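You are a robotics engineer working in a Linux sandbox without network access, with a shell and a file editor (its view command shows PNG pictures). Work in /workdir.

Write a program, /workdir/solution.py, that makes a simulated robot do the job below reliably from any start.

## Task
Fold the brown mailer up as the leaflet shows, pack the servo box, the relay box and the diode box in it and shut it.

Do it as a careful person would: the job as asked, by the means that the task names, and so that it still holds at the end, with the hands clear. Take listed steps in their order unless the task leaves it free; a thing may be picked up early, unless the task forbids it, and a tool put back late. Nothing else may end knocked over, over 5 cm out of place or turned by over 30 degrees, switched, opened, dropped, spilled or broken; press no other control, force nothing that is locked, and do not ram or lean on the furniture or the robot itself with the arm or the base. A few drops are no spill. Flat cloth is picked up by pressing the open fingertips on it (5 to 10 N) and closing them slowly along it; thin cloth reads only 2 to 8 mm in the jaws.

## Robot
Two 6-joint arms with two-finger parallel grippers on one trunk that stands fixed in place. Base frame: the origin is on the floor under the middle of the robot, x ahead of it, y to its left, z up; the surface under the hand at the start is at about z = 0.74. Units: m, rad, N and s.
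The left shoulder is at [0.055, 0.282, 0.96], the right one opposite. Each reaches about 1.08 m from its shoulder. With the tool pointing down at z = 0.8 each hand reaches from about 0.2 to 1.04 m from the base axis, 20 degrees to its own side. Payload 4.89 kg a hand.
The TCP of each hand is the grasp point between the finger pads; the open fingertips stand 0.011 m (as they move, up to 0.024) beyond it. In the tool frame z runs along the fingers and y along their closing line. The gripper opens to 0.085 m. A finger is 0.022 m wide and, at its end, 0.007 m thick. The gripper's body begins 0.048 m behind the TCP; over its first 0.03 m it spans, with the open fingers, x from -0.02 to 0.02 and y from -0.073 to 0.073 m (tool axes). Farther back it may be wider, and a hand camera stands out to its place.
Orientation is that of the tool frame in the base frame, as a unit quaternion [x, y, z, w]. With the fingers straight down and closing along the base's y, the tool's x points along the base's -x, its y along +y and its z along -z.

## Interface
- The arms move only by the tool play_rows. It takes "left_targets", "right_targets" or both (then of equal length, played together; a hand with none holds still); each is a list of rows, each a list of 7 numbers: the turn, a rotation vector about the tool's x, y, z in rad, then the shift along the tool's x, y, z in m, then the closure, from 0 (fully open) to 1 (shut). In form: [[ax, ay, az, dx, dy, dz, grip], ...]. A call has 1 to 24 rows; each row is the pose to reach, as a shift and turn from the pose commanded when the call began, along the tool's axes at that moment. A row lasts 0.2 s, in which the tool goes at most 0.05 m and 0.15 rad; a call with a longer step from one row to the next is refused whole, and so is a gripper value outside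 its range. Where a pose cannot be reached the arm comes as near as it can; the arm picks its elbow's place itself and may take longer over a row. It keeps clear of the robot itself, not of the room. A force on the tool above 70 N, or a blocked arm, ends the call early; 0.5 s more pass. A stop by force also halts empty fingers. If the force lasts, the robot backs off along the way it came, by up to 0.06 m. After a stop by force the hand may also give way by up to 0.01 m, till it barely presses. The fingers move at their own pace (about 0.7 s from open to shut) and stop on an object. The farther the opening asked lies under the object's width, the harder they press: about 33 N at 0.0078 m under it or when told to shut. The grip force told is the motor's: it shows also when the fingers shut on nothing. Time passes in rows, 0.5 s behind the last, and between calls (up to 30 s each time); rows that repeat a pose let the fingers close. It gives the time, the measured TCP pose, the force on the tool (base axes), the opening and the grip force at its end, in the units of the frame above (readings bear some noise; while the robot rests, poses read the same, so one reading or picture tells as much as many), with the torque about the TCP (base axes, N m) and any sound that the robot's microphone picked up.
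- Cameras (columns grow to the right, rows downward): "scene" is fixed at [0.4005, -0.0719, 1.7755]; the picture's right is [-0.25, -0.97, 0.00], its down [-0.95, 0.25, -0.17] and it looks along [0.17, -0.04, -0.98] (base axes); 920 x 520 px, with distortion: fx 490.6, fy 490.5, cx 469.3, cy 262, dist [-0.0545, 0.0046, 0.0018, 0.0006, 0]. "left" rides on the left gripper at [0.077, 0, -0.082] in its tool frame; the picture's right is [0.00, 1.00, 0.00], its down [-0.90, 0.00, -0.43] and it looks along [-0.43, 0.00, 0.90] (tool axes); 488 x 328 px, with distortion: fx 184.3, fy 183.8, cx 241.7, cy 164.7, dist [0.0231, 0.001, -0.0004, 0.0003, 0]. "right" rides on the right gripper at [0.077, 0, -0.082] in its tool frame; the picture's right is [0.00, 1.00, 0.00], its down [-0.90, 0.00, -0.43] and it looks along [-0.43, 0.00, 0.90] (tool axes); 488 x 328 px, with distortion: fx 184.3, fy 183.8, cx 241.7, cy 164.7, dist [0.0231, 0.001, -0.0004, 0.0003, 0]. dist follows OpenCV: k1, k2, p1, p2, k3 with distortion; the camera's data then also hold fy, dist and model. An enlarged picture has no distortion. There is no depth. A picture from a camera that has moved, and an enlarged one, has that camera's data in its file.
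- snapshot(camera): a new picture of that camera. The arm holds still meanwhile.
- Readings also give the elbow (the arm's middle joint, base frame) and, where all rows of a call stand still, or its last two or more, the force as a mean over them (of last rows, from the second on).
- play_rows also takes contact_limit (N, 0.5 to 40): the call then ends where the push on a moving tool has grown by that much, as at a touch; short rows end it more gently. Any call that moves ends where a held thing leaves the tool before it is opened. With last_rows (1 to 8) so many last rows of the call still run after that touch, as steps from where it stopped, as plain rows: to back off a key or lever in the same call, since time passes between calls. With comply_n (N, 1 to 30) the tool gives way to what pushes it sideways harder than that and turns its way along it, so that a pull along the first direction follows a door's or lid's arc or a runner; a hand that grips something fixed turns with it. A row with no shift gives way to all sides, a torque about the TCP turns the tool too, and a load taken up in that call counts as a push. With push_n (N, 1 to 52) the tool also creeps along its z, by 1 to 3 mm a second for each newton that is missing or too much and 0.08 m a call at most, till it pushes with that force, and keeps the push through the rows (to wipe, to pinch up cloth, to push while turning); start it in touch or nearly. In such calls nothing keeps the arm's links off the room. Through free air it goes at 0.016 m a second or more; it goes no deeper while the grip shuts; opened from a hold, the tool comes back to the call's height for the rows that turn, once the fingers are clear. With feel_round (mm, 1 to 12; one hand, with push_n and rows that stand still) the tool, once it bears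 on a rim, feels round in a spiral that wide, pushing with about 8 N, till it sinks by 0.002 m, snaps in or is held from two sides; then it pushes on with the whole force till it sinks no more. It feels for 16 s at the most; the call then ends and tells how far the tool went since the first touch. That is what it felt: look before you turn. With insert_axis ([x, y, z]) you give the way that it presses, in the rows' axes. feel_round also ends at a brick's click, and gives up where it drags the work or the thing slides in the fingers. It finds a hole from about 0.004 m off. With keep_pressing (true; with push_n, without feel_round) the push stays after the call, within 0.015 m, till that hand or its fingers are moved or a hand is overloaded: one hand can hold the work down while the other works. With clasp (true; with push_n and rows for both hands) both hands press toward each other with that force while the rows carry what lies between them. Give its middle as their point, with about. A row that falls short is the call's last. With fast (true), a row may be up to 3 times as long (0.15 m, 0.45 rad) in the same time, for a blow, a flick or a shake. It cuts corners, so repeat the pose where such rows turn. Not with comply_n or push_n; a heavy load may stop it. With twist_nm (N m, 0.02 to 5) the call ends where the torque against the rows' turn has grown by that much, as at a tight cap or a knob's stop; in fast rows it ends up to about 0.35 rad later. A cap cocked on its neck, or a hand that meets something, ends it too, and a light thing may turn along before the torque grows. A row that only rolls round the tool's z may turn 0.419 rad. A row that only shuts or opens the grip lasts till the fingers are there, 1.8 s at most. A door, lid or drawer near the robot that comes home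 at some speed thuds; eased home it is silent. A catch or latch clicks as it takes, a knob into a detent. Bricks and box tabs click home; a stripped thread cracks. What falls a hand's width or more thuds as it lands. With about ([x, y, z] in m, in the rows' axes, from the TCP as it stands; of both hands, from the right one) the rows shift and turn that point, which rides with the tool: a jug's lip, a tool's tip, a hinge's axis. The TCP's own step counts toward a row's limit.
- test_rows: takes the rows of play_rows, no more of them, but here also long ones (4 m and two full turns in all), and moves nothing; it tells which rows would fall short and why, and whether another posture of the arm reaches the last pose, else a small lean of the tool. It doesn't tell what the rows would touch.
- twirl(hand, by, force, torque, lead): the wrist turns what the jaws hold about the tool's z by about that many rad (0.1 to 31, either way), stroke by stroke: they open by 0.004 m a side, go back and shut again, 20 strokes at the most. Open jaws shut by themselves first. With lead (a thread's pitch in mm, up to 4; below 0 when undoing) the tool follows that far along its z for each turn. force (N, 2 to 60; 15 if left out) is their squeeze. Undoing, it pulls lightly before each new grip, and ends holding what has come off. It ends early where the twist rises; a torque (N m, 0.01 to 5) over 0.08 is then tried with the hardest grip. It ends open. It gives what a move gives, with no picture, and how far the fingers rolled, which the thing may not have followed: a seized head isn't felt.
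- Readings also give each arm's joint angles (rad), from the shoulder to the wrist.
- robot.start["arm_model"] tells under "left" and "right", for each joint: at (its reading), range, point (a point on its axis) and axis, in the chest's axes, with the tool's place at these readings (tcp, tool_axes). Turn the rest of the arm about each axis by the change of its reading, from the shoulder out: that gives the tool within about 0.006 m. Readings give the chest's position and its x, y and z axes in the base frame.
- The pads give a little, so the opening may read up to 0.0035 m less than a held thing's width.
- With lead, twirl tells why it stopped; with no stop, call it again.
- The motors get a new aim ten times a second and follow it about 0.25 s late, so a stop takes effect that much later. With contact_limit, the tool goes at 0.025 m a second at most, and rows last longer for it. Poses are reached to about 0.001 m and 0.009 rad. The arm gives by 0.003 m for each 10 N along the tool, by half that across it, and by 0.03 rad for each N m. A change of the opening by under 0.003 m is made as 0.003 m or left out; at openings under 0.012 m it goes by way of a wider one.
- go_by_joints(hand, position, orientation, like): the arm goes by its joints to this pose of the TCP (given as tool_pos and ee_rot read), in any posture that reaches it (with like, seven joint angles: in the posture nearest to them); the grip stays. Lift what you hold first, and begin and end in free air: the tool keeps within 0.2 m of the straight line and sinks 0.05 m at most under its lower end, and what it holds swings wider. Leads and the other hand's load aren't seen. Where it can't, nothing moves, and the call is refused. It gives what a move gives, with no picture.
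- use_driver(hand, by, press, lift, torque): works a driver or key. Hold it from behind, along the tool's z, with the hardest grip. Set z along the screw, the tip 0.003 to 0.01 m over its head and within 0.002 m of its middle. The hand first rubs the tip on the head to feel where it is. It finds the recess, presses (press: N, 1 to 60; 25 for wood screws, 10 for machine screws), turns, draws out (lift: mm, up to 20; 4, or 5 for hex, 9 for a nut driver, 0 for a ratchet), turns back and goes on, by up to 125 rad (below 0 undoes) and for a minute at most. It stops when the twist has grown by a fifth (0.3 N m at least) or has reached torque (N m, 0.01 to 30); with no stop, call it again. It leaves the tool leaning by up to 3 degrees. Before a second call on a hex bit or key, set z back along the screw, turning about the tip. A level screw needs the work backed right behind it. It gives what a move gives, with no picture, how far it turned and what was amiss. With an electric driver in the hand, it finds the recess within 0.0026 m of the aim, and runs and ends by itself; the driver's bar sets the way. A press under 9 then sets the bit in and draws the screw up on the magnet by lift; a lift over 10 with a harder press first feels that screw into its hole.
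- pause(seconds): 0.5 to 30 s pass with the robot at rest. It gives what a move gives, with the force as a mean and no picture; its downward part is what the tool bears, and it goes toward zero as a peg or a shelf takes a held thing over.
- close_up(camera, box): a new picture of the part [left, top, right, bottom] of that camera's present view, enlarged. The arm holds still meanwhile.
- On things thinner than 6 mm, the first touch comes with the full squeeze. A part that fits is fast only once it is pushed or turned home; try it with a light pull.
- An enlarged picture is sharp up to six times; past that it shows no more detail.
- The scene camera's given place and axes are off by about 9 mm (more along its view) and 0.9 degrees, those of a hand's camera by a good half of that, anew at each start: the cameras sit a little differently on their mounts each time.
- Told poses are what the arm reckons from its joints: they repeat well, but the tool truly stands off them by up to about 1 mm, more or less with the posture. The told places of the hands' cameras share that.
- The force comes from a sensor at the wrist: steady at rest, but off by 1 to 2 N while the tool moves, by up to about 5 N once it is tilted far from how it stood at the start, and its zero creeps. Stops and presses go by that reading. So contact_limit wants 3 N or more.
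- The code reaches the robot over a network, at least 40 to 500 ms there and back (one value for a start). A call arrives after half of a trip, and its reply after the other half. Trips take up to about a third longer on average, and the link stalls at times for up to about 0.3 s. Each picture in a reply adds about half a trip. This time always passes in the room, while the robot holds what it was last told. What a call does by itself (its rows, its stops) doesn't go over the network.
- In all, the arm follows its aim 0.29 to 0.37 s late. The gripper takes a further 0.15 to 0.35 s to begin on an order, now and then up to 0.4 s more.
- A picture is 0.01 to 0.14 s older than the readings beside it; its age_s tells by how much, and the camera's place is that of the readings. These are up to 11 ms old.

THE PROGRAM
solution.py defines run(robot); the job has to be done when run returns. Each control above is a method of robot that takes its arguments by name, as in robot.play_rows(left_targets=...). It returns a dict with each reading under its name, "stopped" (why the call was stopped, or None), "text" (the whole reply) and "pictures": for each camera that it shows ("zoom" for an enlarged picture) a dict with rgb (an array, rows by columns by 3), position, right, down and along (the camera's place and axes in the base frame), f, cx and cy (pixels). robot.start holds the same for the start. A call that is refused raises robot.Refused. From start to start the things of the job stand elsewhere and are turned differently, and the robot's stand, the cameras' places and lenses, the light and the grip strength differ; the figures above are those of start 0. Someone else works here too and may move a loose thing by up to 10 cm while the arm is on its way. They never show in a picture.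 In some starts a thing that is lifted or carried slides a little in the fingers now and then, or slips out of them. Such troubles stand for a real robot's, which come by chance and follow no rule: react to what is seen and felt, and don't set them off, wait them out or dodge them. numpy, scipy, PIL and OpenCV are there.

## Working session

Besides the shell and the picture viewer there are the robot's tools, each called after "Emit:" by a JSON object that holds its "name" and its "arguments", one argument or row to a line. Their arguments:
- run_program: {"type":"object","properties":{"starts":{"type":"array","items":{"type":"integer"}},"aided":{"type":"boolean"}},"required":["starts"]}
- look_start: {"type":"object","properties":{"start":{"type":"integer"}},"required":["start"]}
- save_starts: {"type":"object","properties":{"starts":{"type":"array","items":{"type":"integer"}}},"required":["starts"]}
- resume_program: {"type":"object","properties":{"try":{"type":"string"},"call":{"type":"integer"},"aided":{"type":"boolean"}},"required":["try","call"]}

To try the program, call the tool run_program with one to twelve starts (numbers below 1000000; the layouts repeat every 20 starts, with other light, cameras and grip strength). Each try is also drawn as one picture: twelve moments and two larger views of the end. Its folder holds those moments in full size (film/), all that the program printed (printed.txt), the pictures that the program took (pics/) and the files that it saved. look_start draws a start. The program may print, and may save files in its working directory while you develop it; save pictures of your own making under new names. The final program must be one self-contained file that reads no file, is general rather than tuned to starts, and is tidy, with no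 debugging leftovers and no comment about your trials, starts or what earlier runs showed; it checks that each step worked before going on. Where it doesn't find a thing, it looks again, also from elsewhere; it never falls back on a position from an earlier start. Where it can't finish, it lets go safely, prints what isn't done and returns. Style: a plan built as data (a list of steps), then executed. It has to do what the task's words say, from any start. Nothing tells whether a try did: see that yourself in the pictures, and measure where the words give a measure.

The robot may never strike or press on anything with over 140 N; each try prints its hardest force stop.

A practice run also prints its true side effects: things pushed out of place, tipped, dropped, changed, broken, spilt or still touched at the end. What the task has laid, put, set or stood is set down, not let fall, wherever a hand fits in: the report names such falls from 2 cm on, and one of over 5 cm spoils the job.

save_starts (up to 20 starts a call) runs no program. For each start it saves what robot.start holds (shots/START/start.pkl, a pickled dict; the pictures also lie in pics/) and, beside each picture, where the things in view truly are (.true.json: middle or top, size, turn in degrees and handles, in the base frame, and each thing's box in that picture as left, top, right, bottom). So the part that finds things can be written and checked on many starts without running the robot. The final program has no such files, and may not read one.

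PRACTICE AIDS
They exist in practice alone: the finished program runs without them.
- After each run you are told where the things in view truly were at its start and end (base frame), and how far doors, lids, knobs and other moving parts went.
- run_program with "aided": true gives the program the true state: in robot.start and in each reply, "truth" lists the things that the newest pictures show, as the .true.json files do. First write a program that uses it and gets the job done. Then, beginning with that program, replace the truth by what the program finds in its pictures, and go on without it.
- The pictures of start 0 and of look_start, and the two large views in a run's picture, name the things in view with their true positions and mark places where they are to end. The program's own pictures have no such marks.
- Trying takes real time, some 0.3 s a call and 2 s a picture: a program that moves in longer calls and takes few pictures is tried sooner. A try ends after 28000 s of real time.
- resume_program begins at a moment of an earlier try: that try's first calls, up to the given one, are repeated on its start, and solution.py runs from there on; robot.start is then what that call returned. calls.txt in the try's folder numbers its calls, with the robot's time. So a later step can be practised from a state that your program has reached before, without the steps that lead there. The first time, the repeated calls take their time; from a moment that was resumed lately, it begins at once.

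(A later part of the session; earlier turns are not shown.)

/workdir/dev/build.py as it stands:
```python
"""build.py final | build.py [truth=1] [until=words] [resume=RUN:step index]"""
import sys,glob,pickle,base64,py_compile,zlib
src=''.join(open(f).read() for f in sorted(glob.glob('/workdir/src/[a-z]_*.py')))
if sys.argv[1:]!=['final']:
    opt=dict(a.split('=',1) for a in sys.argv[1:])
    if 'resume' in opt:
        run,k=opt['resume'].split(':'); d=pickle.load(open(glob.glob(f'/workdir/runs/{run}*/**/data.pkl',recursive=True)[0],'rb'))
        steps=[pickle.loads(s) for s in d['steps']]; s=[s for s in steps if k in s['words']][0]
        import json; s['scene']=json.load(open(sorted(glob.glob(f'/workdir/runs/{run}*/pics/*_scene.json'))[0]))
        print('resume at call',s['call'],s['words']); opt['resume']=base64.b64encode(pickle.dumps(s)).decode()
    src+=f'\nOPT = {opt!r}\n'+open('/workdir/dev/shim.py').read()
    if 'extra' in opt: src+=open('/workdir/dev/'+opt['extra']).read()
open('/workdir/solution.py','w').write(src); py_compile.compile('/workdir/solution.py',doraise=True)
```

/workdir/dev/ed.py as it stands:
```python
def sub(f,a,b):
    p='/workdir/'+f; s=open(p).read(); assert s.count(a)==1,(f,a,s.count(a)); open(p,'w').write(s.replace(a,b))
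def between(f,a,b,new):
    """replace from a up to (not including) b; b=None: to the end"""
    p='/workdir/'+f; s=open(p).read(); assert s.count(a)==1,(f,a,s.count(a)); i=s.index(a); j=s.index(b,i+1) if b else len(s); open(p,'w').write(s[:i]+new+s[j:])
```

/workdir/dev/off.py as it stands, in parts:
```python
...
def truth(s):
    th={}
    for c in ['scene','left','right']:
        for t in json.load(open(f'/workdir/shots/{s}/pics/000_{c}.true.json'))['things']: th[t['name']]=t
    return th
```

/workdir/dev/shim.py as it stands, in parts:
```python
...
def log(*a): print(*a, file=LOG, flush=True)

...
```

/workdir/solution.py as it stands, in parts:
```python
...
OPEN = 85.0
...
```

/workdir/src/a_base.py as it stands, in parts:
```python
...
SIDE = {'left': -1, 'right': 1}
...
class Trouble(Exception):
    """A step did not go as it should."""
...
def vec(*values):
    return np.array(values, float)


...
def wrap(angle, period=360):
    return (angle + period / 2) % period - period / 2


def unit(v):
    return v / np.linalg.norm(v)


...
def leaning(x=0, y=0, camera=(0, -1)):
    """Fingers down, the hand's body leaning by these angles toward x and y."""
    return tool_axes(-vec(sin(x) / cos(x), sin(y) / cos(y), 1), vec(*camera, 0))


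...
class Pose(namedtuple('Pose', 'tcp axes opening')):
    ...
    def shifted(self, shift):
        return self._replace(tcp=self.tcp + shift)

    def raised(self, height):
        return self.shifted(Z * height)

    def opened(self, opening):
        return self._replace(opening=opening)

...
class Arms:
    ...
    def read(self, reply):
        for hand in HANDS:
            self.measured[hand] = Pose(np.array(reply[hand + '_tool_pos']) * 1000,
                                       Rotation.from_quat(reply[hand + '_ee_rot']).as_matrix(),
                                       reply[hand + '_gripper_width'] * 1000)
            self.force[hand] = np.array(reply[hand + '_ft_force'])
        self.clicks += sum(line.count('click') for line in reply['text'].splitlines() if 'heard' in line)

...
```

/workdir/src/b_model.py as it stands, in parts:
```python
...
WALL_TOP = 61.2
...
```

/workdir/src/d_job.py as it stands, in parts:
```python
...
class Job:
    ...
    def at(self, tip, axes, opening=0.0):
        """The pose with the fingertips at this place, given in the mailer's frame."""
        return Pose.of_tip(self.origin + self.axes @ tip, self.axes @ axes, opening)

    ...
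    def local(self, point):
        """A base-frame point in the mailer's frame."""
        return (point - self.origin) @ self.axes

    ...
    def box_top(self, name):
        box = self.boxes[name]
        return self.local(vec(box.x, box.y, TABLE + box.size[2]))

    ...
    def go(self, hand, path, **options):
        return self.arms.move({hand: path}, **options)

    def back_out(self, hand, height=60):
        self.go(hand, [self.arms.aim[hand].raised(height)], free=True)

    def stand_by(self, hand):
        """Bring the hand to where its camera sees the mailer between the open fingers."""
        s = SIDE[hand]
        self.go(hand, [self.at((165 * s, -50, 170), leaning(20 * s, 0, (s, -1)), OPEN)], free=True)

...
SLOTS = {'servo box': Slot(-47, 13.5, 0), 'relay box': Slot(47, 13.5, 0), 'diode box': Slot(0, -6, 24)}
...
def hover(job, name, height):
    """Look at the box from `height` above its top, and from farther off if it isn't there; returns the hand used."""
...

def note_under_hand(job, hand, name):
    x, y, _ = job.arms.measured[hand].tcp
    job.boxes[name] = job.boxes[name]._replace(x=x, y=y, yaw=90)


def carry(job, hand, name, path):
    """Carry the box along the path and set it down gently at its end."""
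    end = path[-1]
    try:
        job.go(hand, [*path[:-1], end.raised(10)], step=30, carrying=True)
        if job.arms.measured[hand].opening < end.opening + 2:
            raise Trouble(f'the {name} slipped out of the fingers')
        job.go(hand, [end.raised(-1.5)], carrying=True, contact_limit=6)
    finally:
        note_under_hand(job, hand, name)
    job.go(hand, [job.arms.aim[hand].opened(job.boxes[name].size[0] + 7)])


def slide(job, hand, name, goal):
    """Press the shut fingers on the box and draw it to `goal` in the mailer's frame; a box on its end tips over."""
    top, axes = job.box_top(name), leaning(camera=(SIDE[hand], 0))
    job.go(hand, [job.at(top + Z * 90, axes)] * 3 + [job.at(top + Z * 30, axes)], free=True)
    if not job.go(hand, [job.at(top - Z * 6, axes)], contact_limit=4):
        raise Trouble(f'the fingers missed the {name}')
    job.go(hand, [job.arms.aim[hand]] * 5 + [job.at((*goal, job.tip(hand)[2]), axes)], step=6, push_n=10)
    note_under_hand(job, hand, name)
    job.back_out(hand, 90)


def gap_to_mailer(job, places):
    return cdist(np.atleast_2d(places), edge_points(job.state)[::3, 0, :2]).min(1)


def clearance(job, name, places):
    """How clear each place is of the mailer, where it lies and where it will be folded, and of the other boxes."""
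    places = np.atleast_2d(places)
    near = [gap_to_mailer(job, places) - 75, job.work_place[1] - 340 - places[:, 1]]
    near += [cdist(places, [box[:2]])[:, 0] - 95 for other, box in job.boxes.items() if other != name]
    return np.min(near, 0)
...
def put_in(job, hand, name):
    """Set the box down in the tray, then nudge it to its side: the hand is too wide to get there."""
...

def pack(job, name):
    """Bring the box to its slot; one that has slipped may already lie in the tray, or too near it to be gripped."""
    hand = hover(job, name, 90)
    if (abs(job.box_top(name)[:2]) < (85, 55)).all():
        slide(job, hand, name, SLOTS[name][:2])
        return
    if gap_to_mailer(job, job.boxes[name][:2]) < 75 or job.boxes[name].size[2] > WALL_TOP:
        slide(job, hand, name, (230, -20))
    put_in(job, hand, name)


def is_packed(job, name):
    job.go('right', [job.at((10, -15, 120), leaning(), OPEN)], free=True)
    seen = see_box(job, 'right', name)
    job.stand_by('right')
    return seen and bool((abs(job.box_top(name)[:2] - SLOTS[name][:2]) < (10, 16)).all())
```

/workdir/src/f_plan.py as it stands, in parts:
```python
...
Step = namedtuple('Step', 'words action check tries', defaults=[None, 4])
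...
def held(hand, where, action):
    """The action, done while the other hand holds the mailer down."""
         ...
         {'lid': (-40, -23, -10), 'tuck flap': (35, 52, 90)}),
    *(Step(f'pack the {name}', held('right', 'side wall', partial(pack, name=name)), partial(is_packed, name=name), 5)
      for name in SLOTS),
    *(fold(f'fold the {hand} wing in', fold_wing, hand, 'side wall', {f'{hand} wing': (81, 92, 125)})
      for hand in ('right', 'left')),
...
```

Emit:
{"name": "resume_program", "arguments": {
  "try": "063_start59",
  "call": 337,
  "aided": true
}}

```text
start 59: the program ran to its end; ended at 583 s after 43 calls; force stops 0; side effects: mailer left side is still touched; mailer left roll is still touched; picture: runs/066_start59/film.png
truly, at the start (base frame, m): brown mailer middle [0.603, -0.008, 0.741], turned -56.0 degrees; servo box middle [0.465, 0.24, 0.75], turned -37.0 degrees; brown mailer inside top [0.606, -0.005, 0.743], turned -56.0 degrees; relay box middle [0.533, -0.202, 0.75], turned -83.0 degrees; diode box middle [0.838, -0.121, 0.75], turned 112.0 degrees; brown mailer right inner wall middle [0.705, -0.157, 0.741], turned to 0.0 degrees (shut 90.0, open 0.0); brown mailer right front ear middle [0.597, -0.143, 0.741], turned to -0.0 degrees (shut 90.0, open 0.0); brown mailer right wall top middle [0.687, -0.131, 0.741], turned to 0.0 degrees (shut 90.0, open 0.0); brown mailer right outer wall middle [0.669, -0.104, 0.741], turned to -0.0 degrees (shut 90.0, open 0.0); brown mailer left inner wall middle [0.5, 0.142, 0.741], turned to 0.0 degrees (shut 90.0, open 0.0); brown mailer left wall top middle [0.518, 0.116, 0.741], turned to 0.0 degrees (shut 90.0, open 0.0); brown mailer left outer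 wall middle [0.536, 0.089, 0.741], turned to -0.0 degrees (shut 90.0, open 0.0); brown mailer left back ear middle [0.608, 0.128, 0.741], turned to 0.0 degrees (shut 90.0, open 0.0); brown mailer left front ear middle [0.474, 0.036, 0.741], turned to -0.0 degrees (shut 90.0, open 0.0); brown mailer right back ear middle [0.731, -0.051, 0.741], turned to 0.0 degrees (shut 90.0, open 0.0); brown mailer left lid wing middle [0.683, 0.167, 0.741], turned to 0.0 degrees (shut 90.0, open 0.0)
truly, at the end (base frame, m): brown mailer middle [0.464, -0.004, 0.741], turned -87.0 degrees; servo box middle [0.478, 0.041, 0.753], turned -86.0 degrees; brown mailer inside top [0.468, -0.004, 0.743], turned -87.0 degrees; relay box middle [0.478, -0.045, 0.754], turned -87.0 degrees; diode box middle [0.469, -0.187, 0.75], turned 93.0 degrees; brown mailer left wall top middle [0.46, 0.081, 0.8], turned to 80.9 degrees (shut 90.0, open 0.0); brown mailer left outer wall middle [0.459, 0.084, 0.771], turned to 90.4 degrees (shut 90.0, open 0.0); brown mailer left inner wall middle [0.46, 0.077, 0.772], turned to 98.3 degrees (shut 90.0, open 0.0); brown mailer left lid wing middle [0.532, 0.098, 0.849], turned to 0.5 degrees (shut 90.0, open 0.0); brown mailer right wall top middle [0.469, -0.089, 0.8], turned to 79.9 degrees (shut 90.0, open 0.0); brown mailer front wall middle [0.41, -0.007, 0.77], turned to 90.1 degrees (shut 90.0, open 0.0); brown mailer right lid wing middle [0.543, -0.098, 0.849], turned to 0.1 degrees (shut 90.0, open 0.0); brown mailer right outer wall middle [0.469, -0.092, 0.771], turned to 89.6 degrees (shut 90.0, open 0.0); brown mailer right inner wall middle [0.469, -0.085, 0.772], turned to 99.3 degrees (shut 90.0, open 0.0); brown mailer right front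 ear middle [0.439, -0.09, 0.769], turned to 89.5 degrees (shut 90.0, open 0.0); brown mailer back wall middle [0.518, -0.001, 0.771], turned to 89.9 degrees (shut 90.0, open 0.0)
truly, parts that move: brown mailer right inner wall turns from 90 (shut) to 0 (open) degrees: 0 at the start, 0 to 99.3 on the way, 99.3 at the end; brown mailer right front ear turns from 90 (shut) to 0 (open) degrees: -0 at the start, -0 to 89.5 on the way, 89.5 at the end; brown mailer right wall top turns from 90 (shut) to 0 (open) degrees: 0 at the start, 0 to 79.9 on the way, 79.9 at the end; brown mailer right outer wall turns from 90 (shut) to 0 (open) degrees: -0 at the start, -0 to 89.6 on the way, 89.6 at the end; brown mailer left inner wall turns from 90 (shut) to 0 (open) degrees: 0 at the start, 0 to 98.4 on the way, 98.3 at the end; brown mailer left wall top turns from 90 (shut) to 0 (open) degrees: 0 at the start, 0 to 80.9 on the way, 80.9 at the end; brown mailer left outer wall turns from 90 (shut) to 0 (open) degrees: -0 at the start, -0 to 90.4 on the way, 90.4 at the end; brown mailer left back ear turns from 90 (shut) to 0 (open) degrees: 0 at the start, 0 to 0 on the way, 0 at the end
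0 2 box [128.1  -7.2  10. ] yaw -1 tilt 0 tip [128.   -6.7  20.8] F [ 1.4 -0.3  5.5]
   box [132.2  -6.5  10. ] yaw -1 tilt 0 tip [137.1  -6.9  20.9] F [-3.1 -0.6  6.6]
   box [137.2  -5.7  10. ] yaw -1 tilt 0 tip [147.3  -6.7  20.7] F [-3.7  0.6  6.8]
   box [144.3  -5.1  10. ] yaw -1 tilt 0 tip [157.   -6.8  20.8] F [-4.   0.7  6.5]
30 2 box [145.2  -6.2  10. ] yaw -1 tilt 0 tip [145.   -6.2  20.9] F [0.6 0.2 5.8]
   box [150.3  -5.5  10. ] yaw -1 tilt 0 tip [154.2  -5.7  20.8] F [-3.2  1.4  6.1]
   box [157.3  -4.9  10. ] yaw -0 tilt 0 tip [164.5  -6.   20.9] F [-3.4  0.4  6.3]
   box [163.4  -4.2  10. ] yaw -0 tilt 0 tip [174.6  -5.5  20.7] F [-3.4 -0.   6.7]
30 5 box [163.4  -4.2  10. ] yaw -0 tilt 0 tip [163.4  -4.4  20.8] F [ 0.2 -1.7 12.3]
   box [170.4  -3.6  10. ] yaw -0 tilt 0 tip [171.5  -3.   20.8] F [-5.4  0.6 10.6]
   box [176.4  -3.   10. ] yaw -0 tilt 0 tip [181.7  -2.8  20.6] F [-5.7  0.9 11.4]
   box [182.4  -3.3  10. ] yaw -0 tilt 0 tip [191.3  -3.3  20.6] F [-6.   0.5 11.9]
 t 583
(463.6,-3.2,-87.0) FW=90 BW=90 LID=-22 LFE=90 LBE=90 LOW=90 LWT=81 LIW=98 RFE=90 RBE=83 ROW=90 RWT=80
```

```bash
cd /workdir && python3 - <<'EOF'
exec(open('dev/ed.py').read())
f='src/d_job.py'
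between(f,'def note_under_hand(','def gap_to_mailer(','''def carry(job, hand, name, path):
    """Carry the box along the path and set it down gently at its end."""
    end, box = path[-1], job.boxes[name]
    try:
        job.go(hand, [*path[:-1], end.raised(10)], step=30, carrying=True)
        if job.arms.measured[hand].opening < end.opening + 2:
            raise Trouble(f'the {name} slipped out of the fingers')
        job.go(hand, [end.raised(-1.5)], carrying=True, contact_limit=6)
    finally:
        x, y, _ = job.arms.measured[hand].tcp
        job.boxes[name] = box._replace(x=x, y=y, yaw=90)
    job.go(hand, [job.arms.aim[hand].opened(box.size[0] + 7)])


def slide(job, hand, name, goal):
    """Stroke the box toward `goal` in the mailer's frame; the fingertips slip on it, and tip it off its end."""
    axes = leaning(camera=(SIDE[hand], 0))
    for _ in range(6):
        top = job.box_top(name)
        way = vec(*goal - top[:2], 0)
        if np.linalg.norm(way) < 7:
            return
        start = top - unit(way) * 5
        job.go(hand, [job.at(start + Z * 90, axes)] * 3 + [job.at(start + Z * 30, axes)], free=True)
        if job.go(hand, [job.at(start - Z * 6, axes)], contact_limit=4):
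            pressed = job.arms.aim[hand].raised(-3)
            stroke = job.axes @ unit(way) * min(1.5 * np.linalg.norm(way), 40)
            job.go(hand, [pressed, pressed.shifted(stroke)], step=5)
        job.back_out(hand, 90)
        hover(job, name, 90)


''')
between(f,'def pack(','def is_packed(','''def pack(job, name):
    """Bring the box to its slot; one that has slipped may already lie in the tray, or too near it to be gripped."""
    hand = hover(job, name, 90)
    x, y, height = job.box_top(name)
    if abs(x) < 85 and abs(y) < 55:
        slide(job, hand, name, SLOTS[name][:2])
        return
    if gap_to_mailer(job, job.boxes[name][:2]) < 75 or height > WALL_TOP:
        slide(job, hand, name, (x + 60, y))
    put_in(job, hand, name)


''')
EOF
cat > dev/x6.py <<'EOF'

DROPS = {'servo box': 55, 'relay box': 135, 'diode box': 20}
_carry = carry
def carry(job, hand, name, path):
    if name not in DROPS: return _carry(job, hand, name, path)
    x = DROPS.pop(name); p = path[2]; p = p.shifted(job.axes @ X * (x - 150))
    job.go(hand, [*path[:3], p], step=30, carrying=True); job.go(hand, [p.opened(50)] * 2, carrying=False)
    job.boxes[name] = job.boxes[name]._replace(x=p.tcp[0], y=p.tcp[1], yaw=90); raise Trouble('test drop')
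_see2 = see_box
def see_box(job, hand, name):
    r = _see2(job, hand, name); t = job.robot.truth.get(name)
    if t: log('    true', job.local(vec(*t['centre']) * 1000), 'yaw', round(wrap(t['yaw'] - job.state['yaw'], 180)), 'tilt', t['tilt'])
    return r
EOF
python3 dev/build.py x=1 "resume=063_start59:pack the servo" extra=x6.py "until=fold the right wing in"
```

```text
resume at call 271 pack the servo box
```

Emit:
{"name": "resume_program", "arguments": {
  "try": "063_start59",
  "call": 271,
  "aided": true
}}

```text
start 59: the program ran to its end; ended at 648 s after 133 calls; force stops 0; side effects: mailer left side is still touched; mailer left roll is still touched; mb diode was dropped, not set down; diode box was let fall 6 cm into its place; picture: runs/067_start59/film.png
truly, at the start (base frame, m): brown mailer middle [0.603, -0.008, 0.741], turned -56.0 degrees; servo box middle [0.465, 0.24, 0.75], turned -37.0 degrees; brown mailer inside top [0.606, -0.005, 0.743], turned -56.0 degrees; relay box middle [0.533, -0.202, 0.75], turned -83.0 degrees; diode box middle [0.838, -0.121, 0.75], turned 112.0 degrees; brown mailer right inner wall middle [0.705, -0.157, 0.741], turned to 0.0 degrees (shut 90.0, open 0.0); brown mailer right front ear middle [0.597, -0.143, 0.741], turned to -0.0 degrees (shut 90.0, open 0.0); brown mailer right wall top middle [0.687, -0.131, 0.741], turned to 0.0 degrees (shut 90.0, open 0.0); brown mailer right outer wall middle [0.669, -0.104, 0.741], turned to -0.0 degrees (shut 90.0, open 0.0); brown mailer left inner wall middle [0.5, 0.142, 0.741], turned to 0.0 degrees (shut 90.0, open 0.0); brown mailer left wall top middle [0.518, 0.116, 0.741], turned to 0.0 degrees (shut 90.0, open 0.0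); brown mailer left outer wall middle [0.536, 0.089, 0.741], turned to -0.0 degrees (shut 90.0, open 0.0); brown mailer left back ear middle [0.608, 0.128, 0.741], turned to 0.0 degrees (shut 90.0, open 0.0); brown mailer left front ear middle [0.474, 0.036, 0.741], turned to -0.0 degrees (shut 90.0, open 0.0); brown mailer right back ear middle [0.731, -0.051, 0.741], turned to 0.0 degrees (shut 90.0, open 0.0); brown mailer left lid wing middle [0.683, 0.167, 0.741], turned to 0.0 degrees (shut 90.0, open 0.0)
truly, at the end (base frame, m): brown mailer middle [0.466, -0.006, 0.741], turned -86.0 degrees; servo box middle [0.473, 0.039, 0.753], turned -92.0 degrees; brown mailer inside top [0.47, -0.005, 0.743], turned -86.0 degrees; relay box middle [0.48, -0.047, 0.754], turned -86.0 degrees; diode box middle [0.446, -0.003, 0.761], turned -34.0 degrees; brown mailer left wall top middle [0.46, 0.079, 0.8], turned to 81.0 degrees (shut 90.0, open 0.0); brown mailer left outer wall middle [0.46, 0.082, 0.771], turned to 90.4 degrees (shut 90.0, open 0.0); brown mailer left inner wall middle [0.461, 0.075, 0.772], turned to 98.2 degrees (shut 90.0, open 0.0); brown mailer left lid wing middle [0.533, 0.097, 0.849], turned to 0.4 degrees (shut 90.0, open 0.0); brown mailer front wall middle [0.412, -0.009, 0.77], turned to 90.1 degrees (shut 90.0, open 0.0); brown mailer back wall middle [0.52, -0.002, 0.771], turned to 89.9 degrees (shut 90.0, open 0.0); brown mailer lid middle [0.539, -0.001, 0.848], turned to -21.9 degrees (shut 90.0, open 0.0); brown mailer right wall top middle [0.471, -0.091, 0.8], turned to 80.0 degrees (shut 90.0, open 0.0); brown mailer right lid wing middle [0.545, -0.099, 0.849], turned to 0.1 degrees (shut 90.0, open 0.0); brown mailer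 right front ear middle [0.441, -0.093, 0.769], turned to 89.5 degrees (shut 90.0, open 0.0); brown mailer right outer wall middle [0.471, -0.094, 0.771], turned to 89.6 degrees (shut 90.0, open 0.0)
truly, parts that move: brown mailer right inner wall turns from 90 (shut) to 0 (open) degrees: 0 at the start, 0 to 101.3 on the way, 99.2 at the end; brown mailer right front ear turns from 90 (shut) to 0 (open) degrees: -0 at the start, -74.7 to 166.8 on the way, 89.5 at the end; brown mailer right wall top turns from 90 (shut) to 0 (open) degrees: 0 at the start, -1.2 to 98.1 on the way, 80 at the end; brown mailer right outer wall turns from 90 (shut) to 0 (open) degrees: -0 at the start, -0.3 to 90.5 on the way, 89.6 at the end; brown mailer left inner wall turns from 90 (shut) to 0 (open) degrees: 0 at the start, 0 to 109.2 on the way, 98.2 at the end; brown mailer left wall top turns from 90 (shut) to 0 (open) degrees: 0 at the start, -1.1 to 98 on the way, 81 at the end; brown mailer left outer wall turns from 90 (shut) to 0 (open) degrees: -0 at the start, -1.4 to 90.4 on the way, 90.4 at the end; brown mailer left back ear turns from 90 (shut) to 0 (open) degrees: 0 at the start, -58.8 to 158.4 on the way, 90 at the end
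Trouble in "pack the servo box": test drop
Trouble in "pack the relay box": test drop
Trouble in "pack the diode box": test drop
pack the servo box x2; pack the relay box x2 t 648
(465.1,-5.2,-86.5) FW=90 BW=90 LID=-22 LFE=90 LBE=90 LOW=90 LWT=81 LIW=98 RFE=90 RBE=83 ROW=89 RWT=80
```

```bash
cd /workdir && grep -E "STEP|TRY|BOX|true|STOP" runs/067_start59/log.txt | cut -c1-140 | head -120
```

```text
STEP 22 call 271 t 455 pack the servo box
 TRY 1
   STOP 272 stopped in row 2 (left hand): the held thing left the tool; 
  BOX 281 servo box True [ 368.6 -575.2   90.5] (36, 62, 21) 0.94 err [-1.4  0.8  0.5] tilt 0
    true [ 568.9 -118.    10. ] yaw -3 tilt 0
  BOX 283 servo box True [ 369.8 -575.5   90.5] (36, 62, 21) 0.94 err [-0.2  0.5  0.5] tilt 0
    true [ 568.9 -118.    10. ] yaw -3 tilt 0
  BOX 285 servo box True [ 368.7 -575.6   90.5] (36, 62, 21) 0.93 err [-1.3  0.4  0.5] tilt 0
    true [ 568.9 -118.    10. ] yaw -3 tilt 0
  BOX 294 servo box True [467.7 -58.2  93.5] (36, 62, 21) 0.93 err [ 4.7 -0.2  0.5] tilt 0
    true [56.1  0.2 14. ] yaw 0 tilt 0
 TRY 2
  BOX 297 servo box True [465.8 -58.2  94. ] (36, 62, 21) 0.93 err [ 2.8 -0.2  1. ] tilt 0
    true [56.1  0.2 14. ] yaw 0 tilt 0
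   STOP 299 stopped in row 1 (right hand): the force on the tool changed
  BOX 303 servo box True [470.7 -23.1  89. ] (36, 62, 21) 0.96 err [3.7 0.9 0. ] tilt 0
    true [22.3  5.8 13. ] yaw -4 tilt 0
   STOP 305 stopped in row 1 (right hand): the force on the tool changed
  BOX 309 servo box True [472.3  12.8  89.5] (36, 62, 21) 0.97 err [3.3 1.8 0.5] tilt 0
    true [-12.6   9.5  13. ] yaw -4 tilt 0
   STOP 311 stopped in row 1 (right hand): the force on the tool changed
  BOX 315 servo box True [473.   42.4  87. ] (36, 62, 21) 0.96 err [ 2.   1.4 -1. ] tilt 0
    true [-42.4  13.   13. ] yaw -5 tilt 0
  BOX 317 servo box True [476.2  43.8  89. ] (36, 62, 21) 0.92 err [5.2 2.8 1. ] tilt 0
    true [-42.4  13.   13. ] yaw -5 tilt 0
STEP 23 call 318 t 527 pack the relay box
 TRY 1
   STOP 319 stopped in row 2 (left hand): the held thing left the tool; 
  BOX 328 relay box True [ 449.3 -385.1   90.5] (36, 62, 21) 0.94 err [-0.7 -0.1  0.5] tilt 0
    true [379.7 -32.3  10. ] yaw -3 tilt 0
  BOX 330 relay box True [ 449.5 -385.    90.5] (36, 62, 21) 0.94 err [-0.5  0.   0.5] tilt 0
    true [379.7 -32.3  10. ] yaw -3 tilt 0
  BOX 332 relay box True [ 448.8 -384.4   90.5] (36, 62, 21) 0.96 err [-1.2  0.6  0.5] tilt 0
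    true [379.7 -32.3  10. ] yaw -3 tilt 0
  BOX 341 relay box True [ 467.5 -140.8   93.5] (36, 62, 21) 0.94 err [-0.5  0.2  1.5] tilt 0
    true [137.1  -0.9  10. ] yaw -1 tilt 0
 TRY 2
  BOX 344 relay box True [ 467.3 -141.    92.5] (36, 62, 21) 0.94 err [-0.7  0.   0.5] tilt 0
    true [137.1  -0.9  10. ] yaw -1 tilt 0
   STOP 346 stopped in row 1 (right hand): the force on the tool changed
  BOX 350 relay box True [ 469.3 -179.4   93. ] (36, 62, 21) 0.95 err [-0.7  0.6  1. ] tilt 0
    true [176.1  -1.   10. ] yaw -1 tilt 0
   STOP 352 stopped in row 1 (right hand): the force on the tool changed
  BOX 356 relay box True [ 472.3 -211.7   93.5] (36, 62, 21) 0.94 err [-0.7  0.3  1.5] tilt 0
    true [208.3   0.2  10. ] yaw -1 tilt 0
   STOP 358 stopped in row 1 (right hand): the force on the tool changed
  BOX 362 relay box True [ 469.8 -197.3   92. ] (36, 62, 21) 0.94 err [-1.2 -0.3  0. ] tilt 0
    true [193.2  -1.   10. ] yaw -1 tilt 0
  BOX 364 relay box True [ 470.1 -197.    92.5] (36, 62, 21) 0.94 err [-0.9  0.   0.5] tilt 0
    true [193.2  -1.   10. ] yaw -1 tilt 0
  BOX 366 relay box True [ 470.3 -196.7   92.5] (36, 62, 21) 0.97 err [-0.7  0.3  0.5] tilt 0
    true [193.2  -1.   10. ] yaw -1 tilt 0
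   STOP 371 stopped in row 1 (right hand): the force on the tool changed
  BOX 379 relay box True [482. -46.  96.] (36, 62, 21) 0.93 err [3. 0. 3.] tilt 0
    true [42.8 15.3 14. ] yaw 0 tilt 0
STEP 24 call 380 t 618 pack the diode box
 TRY 1
   STOP 381 stopped in row 2 (left hand): the held thing left the tool; 
  BOX 390 diode box True [ 448.4 -495.4   90.5] (36, 62, 21) 0.94 err [-0.6  0.6  0.5] tilt 0
    true [488.3 -45.9  10. ] yaw -4 tilt 0
  BOX 392 diode box True [ 448.3 -495.1   90. ] (36, 62, 21) 0.93 err [-0.7  0.9  0. ] tilt 0
    true [488.3 -45.9  10. ] yaw -4 tilt 0
  BOX 394 diode box True [ 448.2 -495.2   90.5] (36, 62, 21) 0.97 err [-0.8  0.8  0.5] tilt 0
    true [488.3 -45.9  10. ] yaw -4 tilt 0
  BOX 403 diode box True [443.5  -3.5 103.5] (21, 36, 62) 0.85 err [ -1.5  -0.5 -41.5] tilt 90
    true [ -3.9 -18.1  21. ] yaw 51 tilt 90
```

```bash
cd /workdir && python3 - <<'EOF'
exec(open('dev/ed.py').read())
f='src/d_job.py'
sub(f,"min(1.5 * np.linalg.norm(way), 40)","min(1.2 * np.linalg.norm(way), 40)")
between(f,'def pack(',None,'''def is_packed(job, hand, name):
    job.go(hand, [job.at((10, -15, 120), leaning(), OPEN)], free=True)
    seen = see_box(job, hand, name)
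    job.stand_by(hand)
    return seen and (abs(job.box_top(name)[:2] - SLOTS[name][:2]) < (10, 16)).all()


def pack(job, name):
    """Bring the box to its slot; one that has slipped may already lie in the tray, or too near it to be gripped."""
    hand = hover(job, name, 90)
    x, y, height = job.box_top(name)
    if abs(x) < 85 and abs(y) < 55:
        slide(job, hand, name, SLOTS[name][:2])
    else:
        if gap_to_mailer(job, job.boxes[name][:2]) < 75 or height > WALL_TOP:
            slide(job, hand, name, (x + 60, y))
        put_in(job, hand, name)
    if not is_packed(job, hand, name):
        raise Trouble(f'the {name} is not in its slot')
''')
sub('src/f_plan.py','''    *(Step(f'pack the {name}', held('right', 'side wall', partial(pack, name=name)), partial(is_packed, name=name), 5)
      for name in SLOTS),
''','''    *(Step(f'pack the {name}', held('right', 'side wall', partial(pack, name=name)), tries=6) for name in SLOTS),
''')
EOF
python3 dev/build.py final; awk 'length>120{print FILENAME": "FNR": "length}' solution.py; python3 -m pyflakes solution.py 2>&1 | head; python3 - <<'EOF'
import ast,re,collections
src=open('/workdir/solution.py').read(); t=ast.parse(src)
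names=collections.Counter(re.findall(r'[A-Za-z_]\w*',src))
for n in ast.walk(t):
    if isinstance(n,(ast.FunctionDef,ast.ClassDef)) and names[n.name]<2: print('unused',n.name)
    if isinstance(n,ast.Name) and isinstance(n.ctx,ast.Store) and names[n.id]<2: print('unused',n.id)
    if isinstance(n,ast.FunctionDef):
        used={m.id for m in ast.walk(n) if isinstance(m,ast.Name) and isinstance(m.ctx,ast.Load)}
        for a in n.args.args:
            if a.arg not in used and a.arg!='self': print('unused arg',n.name,a.arg)
        for m in ast.walk(n):
            if isinstance(m,ast.Name) and isinstance(m.ctx,ast.Store) and m.id not in used and m.id!='_': print('unused local',n.name,m.id)
EOF
wc -l solution.py
```

```text
python3.13: No module named pyflakes
unused run
1466 solution.py
```

Emit:
{"name": "run_program", "arguments": {
  "starts": [60,61,62,63,64,65,66,67,70,72,77]
}}

```text
start 60: the program ran to its end; ended at 740 s after 406 calls; force stops 0; side effects: none; picture: runs/068_start60/film.png
truly, at the start (base frame, m): brown mailer middle [0.5, 0.003, 0.741], turned 60.0 degrees; servo box middle [0.686, 0.195, 0.75], turned -132.0 degrees; brown mailer inside top [0.496, 0.005, 0.743], turned 60.0 degrees; relay box middle [0.629, -0.172, 0.75], turned -85.0 degrees; diode box middle [0.833, -0.203, 0.75], turned -136.0 degrees; brown mailer right inner wall middle [0.592, 0.16, 0.741], turned to 0.0 degrees (shut 90.0, open 0.0); brown mailer right wall top middle [0.576, 0.132, 0.741], turned to 0.0 degrees (shut 90.0, open 0.0); mailer leaflet middle [0.902, 0.082, 0.873], turned -80.0 degrees; brown mailer right outer wall middle [0.559, 0.104, 0.741], turned to -0.0 degrees (shut 90.0, open 0.0); brown mailer right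 front ear middle [0.625, 0.055, 0.741], turned to -0.0 degrees (shut 90.0, open 0.0); brown mailer right back ear middle [0.484, 0.138, 0.741], turned to 0.0 degrees (shut 90.0, open 0.0); brown mailer left front ear middle [0.515, -0.132, 0.741], turned to -0.0 degrees (shut 90.0, open 0.0); brown mailer right lid wing middle [0.407, 0.171, 0.741], turned to 0.0 degrees (shut 90.0, open 0.0); brown mailer left inner wall middle [0.408, -0.154, 0.741], turned to 0.0 degrees (shut 90.0, open 0.0); brown mailer left wall top middle [0.424, -0.126, 0.741], turned to 0.0 degrees (shut 90.0, open 0.0); brown mailer front wall middle [0.571, -0.039, 0.741], turned to 0.0 degrees (shut 90.0, open 0.0)
truly, at the end (base frame, m): brown mailer middle [0.464, -0.004, 0.741], turned -89.0 degrees; brown mailer left wall top middle [0.462, 0.081, 0.8], turned to 82.5 degrees (shut 90.0, open 0.0); brown mailer right wall top middle [0.466, -0.09, 0.8], turned to 81.7 degrees (shut 90.0, open 0.0); brown mailer left outer wall middle [0.462, 0.084, 0.771], turned to 89.6 degrees (shut 90.0, open 0.0); brown mailer left lid wing middle [0.463, 0.072, 0.778], turned to 92.0 degrees (shut 90.0, open 0.0); brown mailer right outer wall middle [0.466, -0.093, 0.771], turned to 89.6 degrees (shut 90.0, open 0.0); brown mailer left inner wall middle [0.462, 0.077, 0.772], turned to 96.7 degrees (shut 90.0, open 0.0); brown mailer right lid wing middle [0.466, -0.08, 0.778], turned to 94.0 degrees (shut 90.0, open 0.0); brown mailer right inner wall middle [0.466, -0.086, 0.772], turned to 97.5 degrees (shut 90.0, open 0.0); brown mailer lid middle [0.465, -0.004, 0.799], turned to 90.1 degrees (shut 90.0, open 0.0); brown mailer tuck flap middle [0.413, -0.006, 0.773], turned to 89.5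 degrees (shut 90.0, open 0.0); brown mailer front wall middle [0.41, -0.006, 0.77], turned to 89.7 degrees (shut 90.0, open 0.0); brown mailer back wall middle [0.517, -0.003, 0.771], turned to 90.7 degrees (shut 90.0, open 0.0)
truly, parts that move: brown mailer right inner wall turns from 90 (shut) to 0 (open) degrees: 0 at the start, 0 to 102.3 on the way, 97.5 at the end; brown mailer right wall top turns from 90 (shut) to 0 (open) degrees: 0 at the start, -1.1 to 98 on the way, 81.7 at the end; brown mailer right outer wall turns from 90 (shut) to 0 (open) degrees: -0 at the start, -0.2 to 90.4 on the way, 89.6 at the end; brown mailer right front ear turns from 90 (shut) to 0 (open) degrees: -0 at the start, -74.8 to 165.5 on the way, 89.5 at the end; brown mailer right back ear turns from 90 (shut) to 0 (open) degrees: 0 at the start, -59.3 to 163.5 on the way, 89.5 at the end; brown mailer left front ear turns from 90 (shut) to 0 (open) degrees: -0 at the start, -74.8 to 167 on the way, 89.5 at the end; brown mailer right lid wing turns from 90 (shut) to 0 (open) degrees: 0 at the start, 0 to 172 on the way, 94 at the end; brown mailer left inner wall turns from 90 (shut) to 0 (open) degrees: 0 at the start, 0 to 103.7 on the way, 96.7 at the end
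The mailer is folded, packed and shut.

start 61: the program ran to its end; ended at 688 s after 394 calls; force stops 0; side effects: none; picture: runs/068_start61/film.png
truly, at the start (base frame, m): brown mailer middle [0.609, -0.021, 0.741], turned -17.0 degrees; servo box middle [0.488, 0.227, 0.75], turned 148.0 degrees; brown mailer inside top [0.61, -0.017, 0.743], turned -17.0 degrees; relay box middle [0.565, -0.199, 0.75], turned -94.0 degrees; diode box middle [0.77, -0.225, 0.752], turned 163.0 degrees; brown mailer left lid wing middle [0.563, 0.165, 0.741], turned to 0.0 degrees (shut 90.0, open 0.0); brown mailer lid middle [0.656, 0.137, 0.741], turned to -0.0 degrees (shut 90.0, open 0.0); brown mailer left back ear middle [0.529, 0.089, 0.741], turned to 0.0 degrees (shut 90.0, open 0.0); brown mailer tuck flap middle [0.679, 0.211, 0.741], turned to -0.0 degrees (shut 90.0, open 0.0); brown mailer back wall middle [0.633, 0.059, 0.741], turned to -0.0 degrees (shut 90.0, open 0.0); brown mailer front wall middle [0.585, -0.1, 0.741], turned to 0.0 degrees (shut 90.0, open 0.0); brown mailer right front ear middle [0.69, -0.13, 0.741], turned to -0.0 degrees (shut 90.0, open 0.0); brown mailer right lid wing middle [0.751, 0.109, 0.741], turned to 0.0 degrees (shut 90.0, open 0.0); brown mailer left outer wall middle [0.497, 0.013, 0.741], turned to -0.0 degrees (shut 90.0, open 0.0); brown mailer left wall top middle [0.466, 0.022, 0.741], turned to 0.0 degrees (shut 90.0, open 0.0); brown mailer left front ear middle [0.482, -0.068, 0.741], turned to -0.0 degrees (shut 90.0, open 0.0)
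truly, at the end (base frame, m): brown mailer middle [0.465, -0.004, 0.741], turned -89.0 degrees; brown mailer left wall top middle [0.463, 0.082, 0.8], turned to 81.5 degrees (shut 90.0, open 0.0); brown mailer right wall top middle [0.467, -0.089, 0.8], turned to 81.3 degrees (shut 90.0, open 0.0); brown mailer left outer wall middle [0.463, 0.085, 0.771], turned to 89.6 degrees (shut 90.0, open 0.0); brown mailer right outer wall middle [0.467, -0.092, 0.771], turned to 89.6 degrees (shut 90.0, open 0.0); brown mailer left lid wing middle [0.465, 0.072, 0.776], turned to 93.2 degrees (shut 90.0, open 0.0); brown mailer left inner wall middle [0.463, 0.078, 0.772], turned to 97.7 degrees (shut 90.0, open 0.0); brown mailer right lid wing middle [0.468, -0.079, 0.776], turned to 93.0 degrees (shut 90.0, open 0.0); brown mailer right inner wall middle [0.467, -0.085, 0.772], turned to 97.9 degrees (shut 90.0, open 0.0); brown mailer lid middle [0.466, -0.004, 0.798], turned to 91.5 degrees (shut 90.0, open 0.0); brown mailer front wall middle [0.411, -0.005, 0.77], turned to 89.7 degrees (shut 90.0, open 0.0); brown mailer tuck flap middle [0.414, -0.005, 0.77], turned to 88.0 degrees (shut 90.0, open 0.0); brown mailer back wall middle [0.519, -0.003, 0.771], turned to 90.7 degrees (shut 90.0, open 0.0)
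truly, parts that move: brown mailer left lid wing turns from 90 (shut) to 0 (open) degrees: 0 at the start, 0 to 172 on the way, 93.2 at the end; brown mailer lid turns from 90 (shut) to 0 (open) degrees: -0 at the start, -23.5 to 91.5 on the way, 91.5 at the end; brown mailer left back ear turns from 90 (shut) to 0 (open) degrees: 0 at the start, -59.7 to 160.4 on the way, 89.5 at the end; brown mailer tuck flap turns from 90 (shut) to 0 (open) degrees: -0 at the start, -0 to 108.6 on the way, 88 at the end; brown mailer back wall turns from 90 (shut) to 0 (open) degrees: -0 at the start, -0 to 158.7 on the way, 90.7 at the end; brown mailer front wall turns from 90 (shut) to 0 (open) degrees: 0 at the start, 0 to 161.3 on the way, 89.7 at the end; brown mailer right front ear turns from 90 (shut) to 0 (open) degrees: -0 at the start, -69 to 163.8 on the way, 89.5 at the end; brown mailer right lid wing turns from 90 (shut) to 0 (open) degrees: 0 at the start, 0 to 172 on the way, 93 at the end
The mailer is folded, packed and shut.

start 62: the program ran to its end; ended at 862 s after 399 calls; force stops 0; side effects: none; picture: runs/068_start62/film.png
truly, at the start (base frame, m): brown mailer middle [0.519, -0.056, 0.741], turned -68.0 degrees; servo box middle [0.644, 0.207, 0.75], turned 37.0 degrees; brown mailer inside top [0.523, -0.055, 0.743], turned -68.0 degrees; relay box middle [0.381, -0.24, 0.75], turned -66.0 degrees; diode box middle [0.72, -0.199, 0.75], turned 166.0 degrees; brown mailer right inner wall middle [0.587, -0.225, 0.741], turned to 0.0 degrees (shut 90.0, open 0.0); brown mailer right wall top middle [0.575, -0.195, 0.741], turned to 0.0 degrees (shut 90.0, open 0.0); brown mailer right front ear middle [0.484,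 -0.187, 0.741], turned to -0.0 degrees (shut 90.0, open 0.0); brown mailer right outer wall middle [0.563, -0.165, 0.741], turned to -0.0 degrees (shut 90.0, open 0.0); brown mailer left back ear middle [0.554, 0.075, 0.741], turned to 0.0 degrees (shut 90.0, open 0.0); brown mailer left lid wing middle [0.635, 0.097, 0.741], turned to 0.0 degrees (shut 90.0, open 0.0); brown mailer left wall top middle [0.463, 0.083, 0.741], turned to 0.0 degrees (shut 90.0, open 0.0); brown mailer left outer wall middle [0.475, 0.053, 0.741], turned to -0.0 degrees (shut 90.0, open 0.0); brown mailer left inner wall middle [0.451, 0.112, 0.741], turned to 0.0 degrees (shut 90.0, open 0.0); brown mailer right back ear middle [0.635, -0.126, 0.741], turned to 0.0 degrees (shut 90.0, open 0.0); brown mailer back wall middle [0.596, -0.025, 0.741], turned to -0.0 degrees (shut 90.0, open 0.0)
truly, at the end (base frame, m): brown mailer middle [0.465, -0.009, 0.741], turned -88.0 degrees; brown mailer left wall top middle [0.463, 0.076, 0.8], turned to 80.6 degrees (shut 90.0, open 0.0); brown mailer right wall top middle [0.468, -0.094, 0.8], turned to 80.6 degrees (shut 90.0, open 0.0); brown mailer left outer wall middle [0.463, 0.079, 0.771], turned to 89.6 degrees (shut 90.0, open 0.0); brown mailer left lid wing middle [0.464, 0.066, 0.778], turned to 95.8 degrees (shut 90.0, open 0.0); brown mailer right outer wall middle [0.468, -0.098, 0.771], turned to 89.6 degrees (shut 90.0, open 0.0); brown mailer left inner wall middle [0.463, 0.072, 0.772], turned to 98.6 degrees (shut 90.0, open 0.0); brown mailer right lid wing middle [0.468, -0.084, 0.778], turned to 94.7 degrees (shut 90.0, open 0.0); brown mailer right inner wall middle [0.468, -0.091, 0.772], turned to 98.6 degrees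 (shut 90.0, open 0.0); brown mailer lid middle [0.466, -0.009, 0.799], turned to 90.2 degrees (shut 90.0, open 0.0); brown mailer tuck flap middle [0.414, -0.011, 0.773], turned to 89.4 degrees (shut 90.0, open 0.0); brown mailer front wall middle [0.411, -0.011, 0.77], turned to 89.9 degrees (shut 90.0, open 0.0); brown mailer back wall middle [0.519, -0.008, 0.771], turned to 90.5 degrees (shut 90.0, open 0.0)
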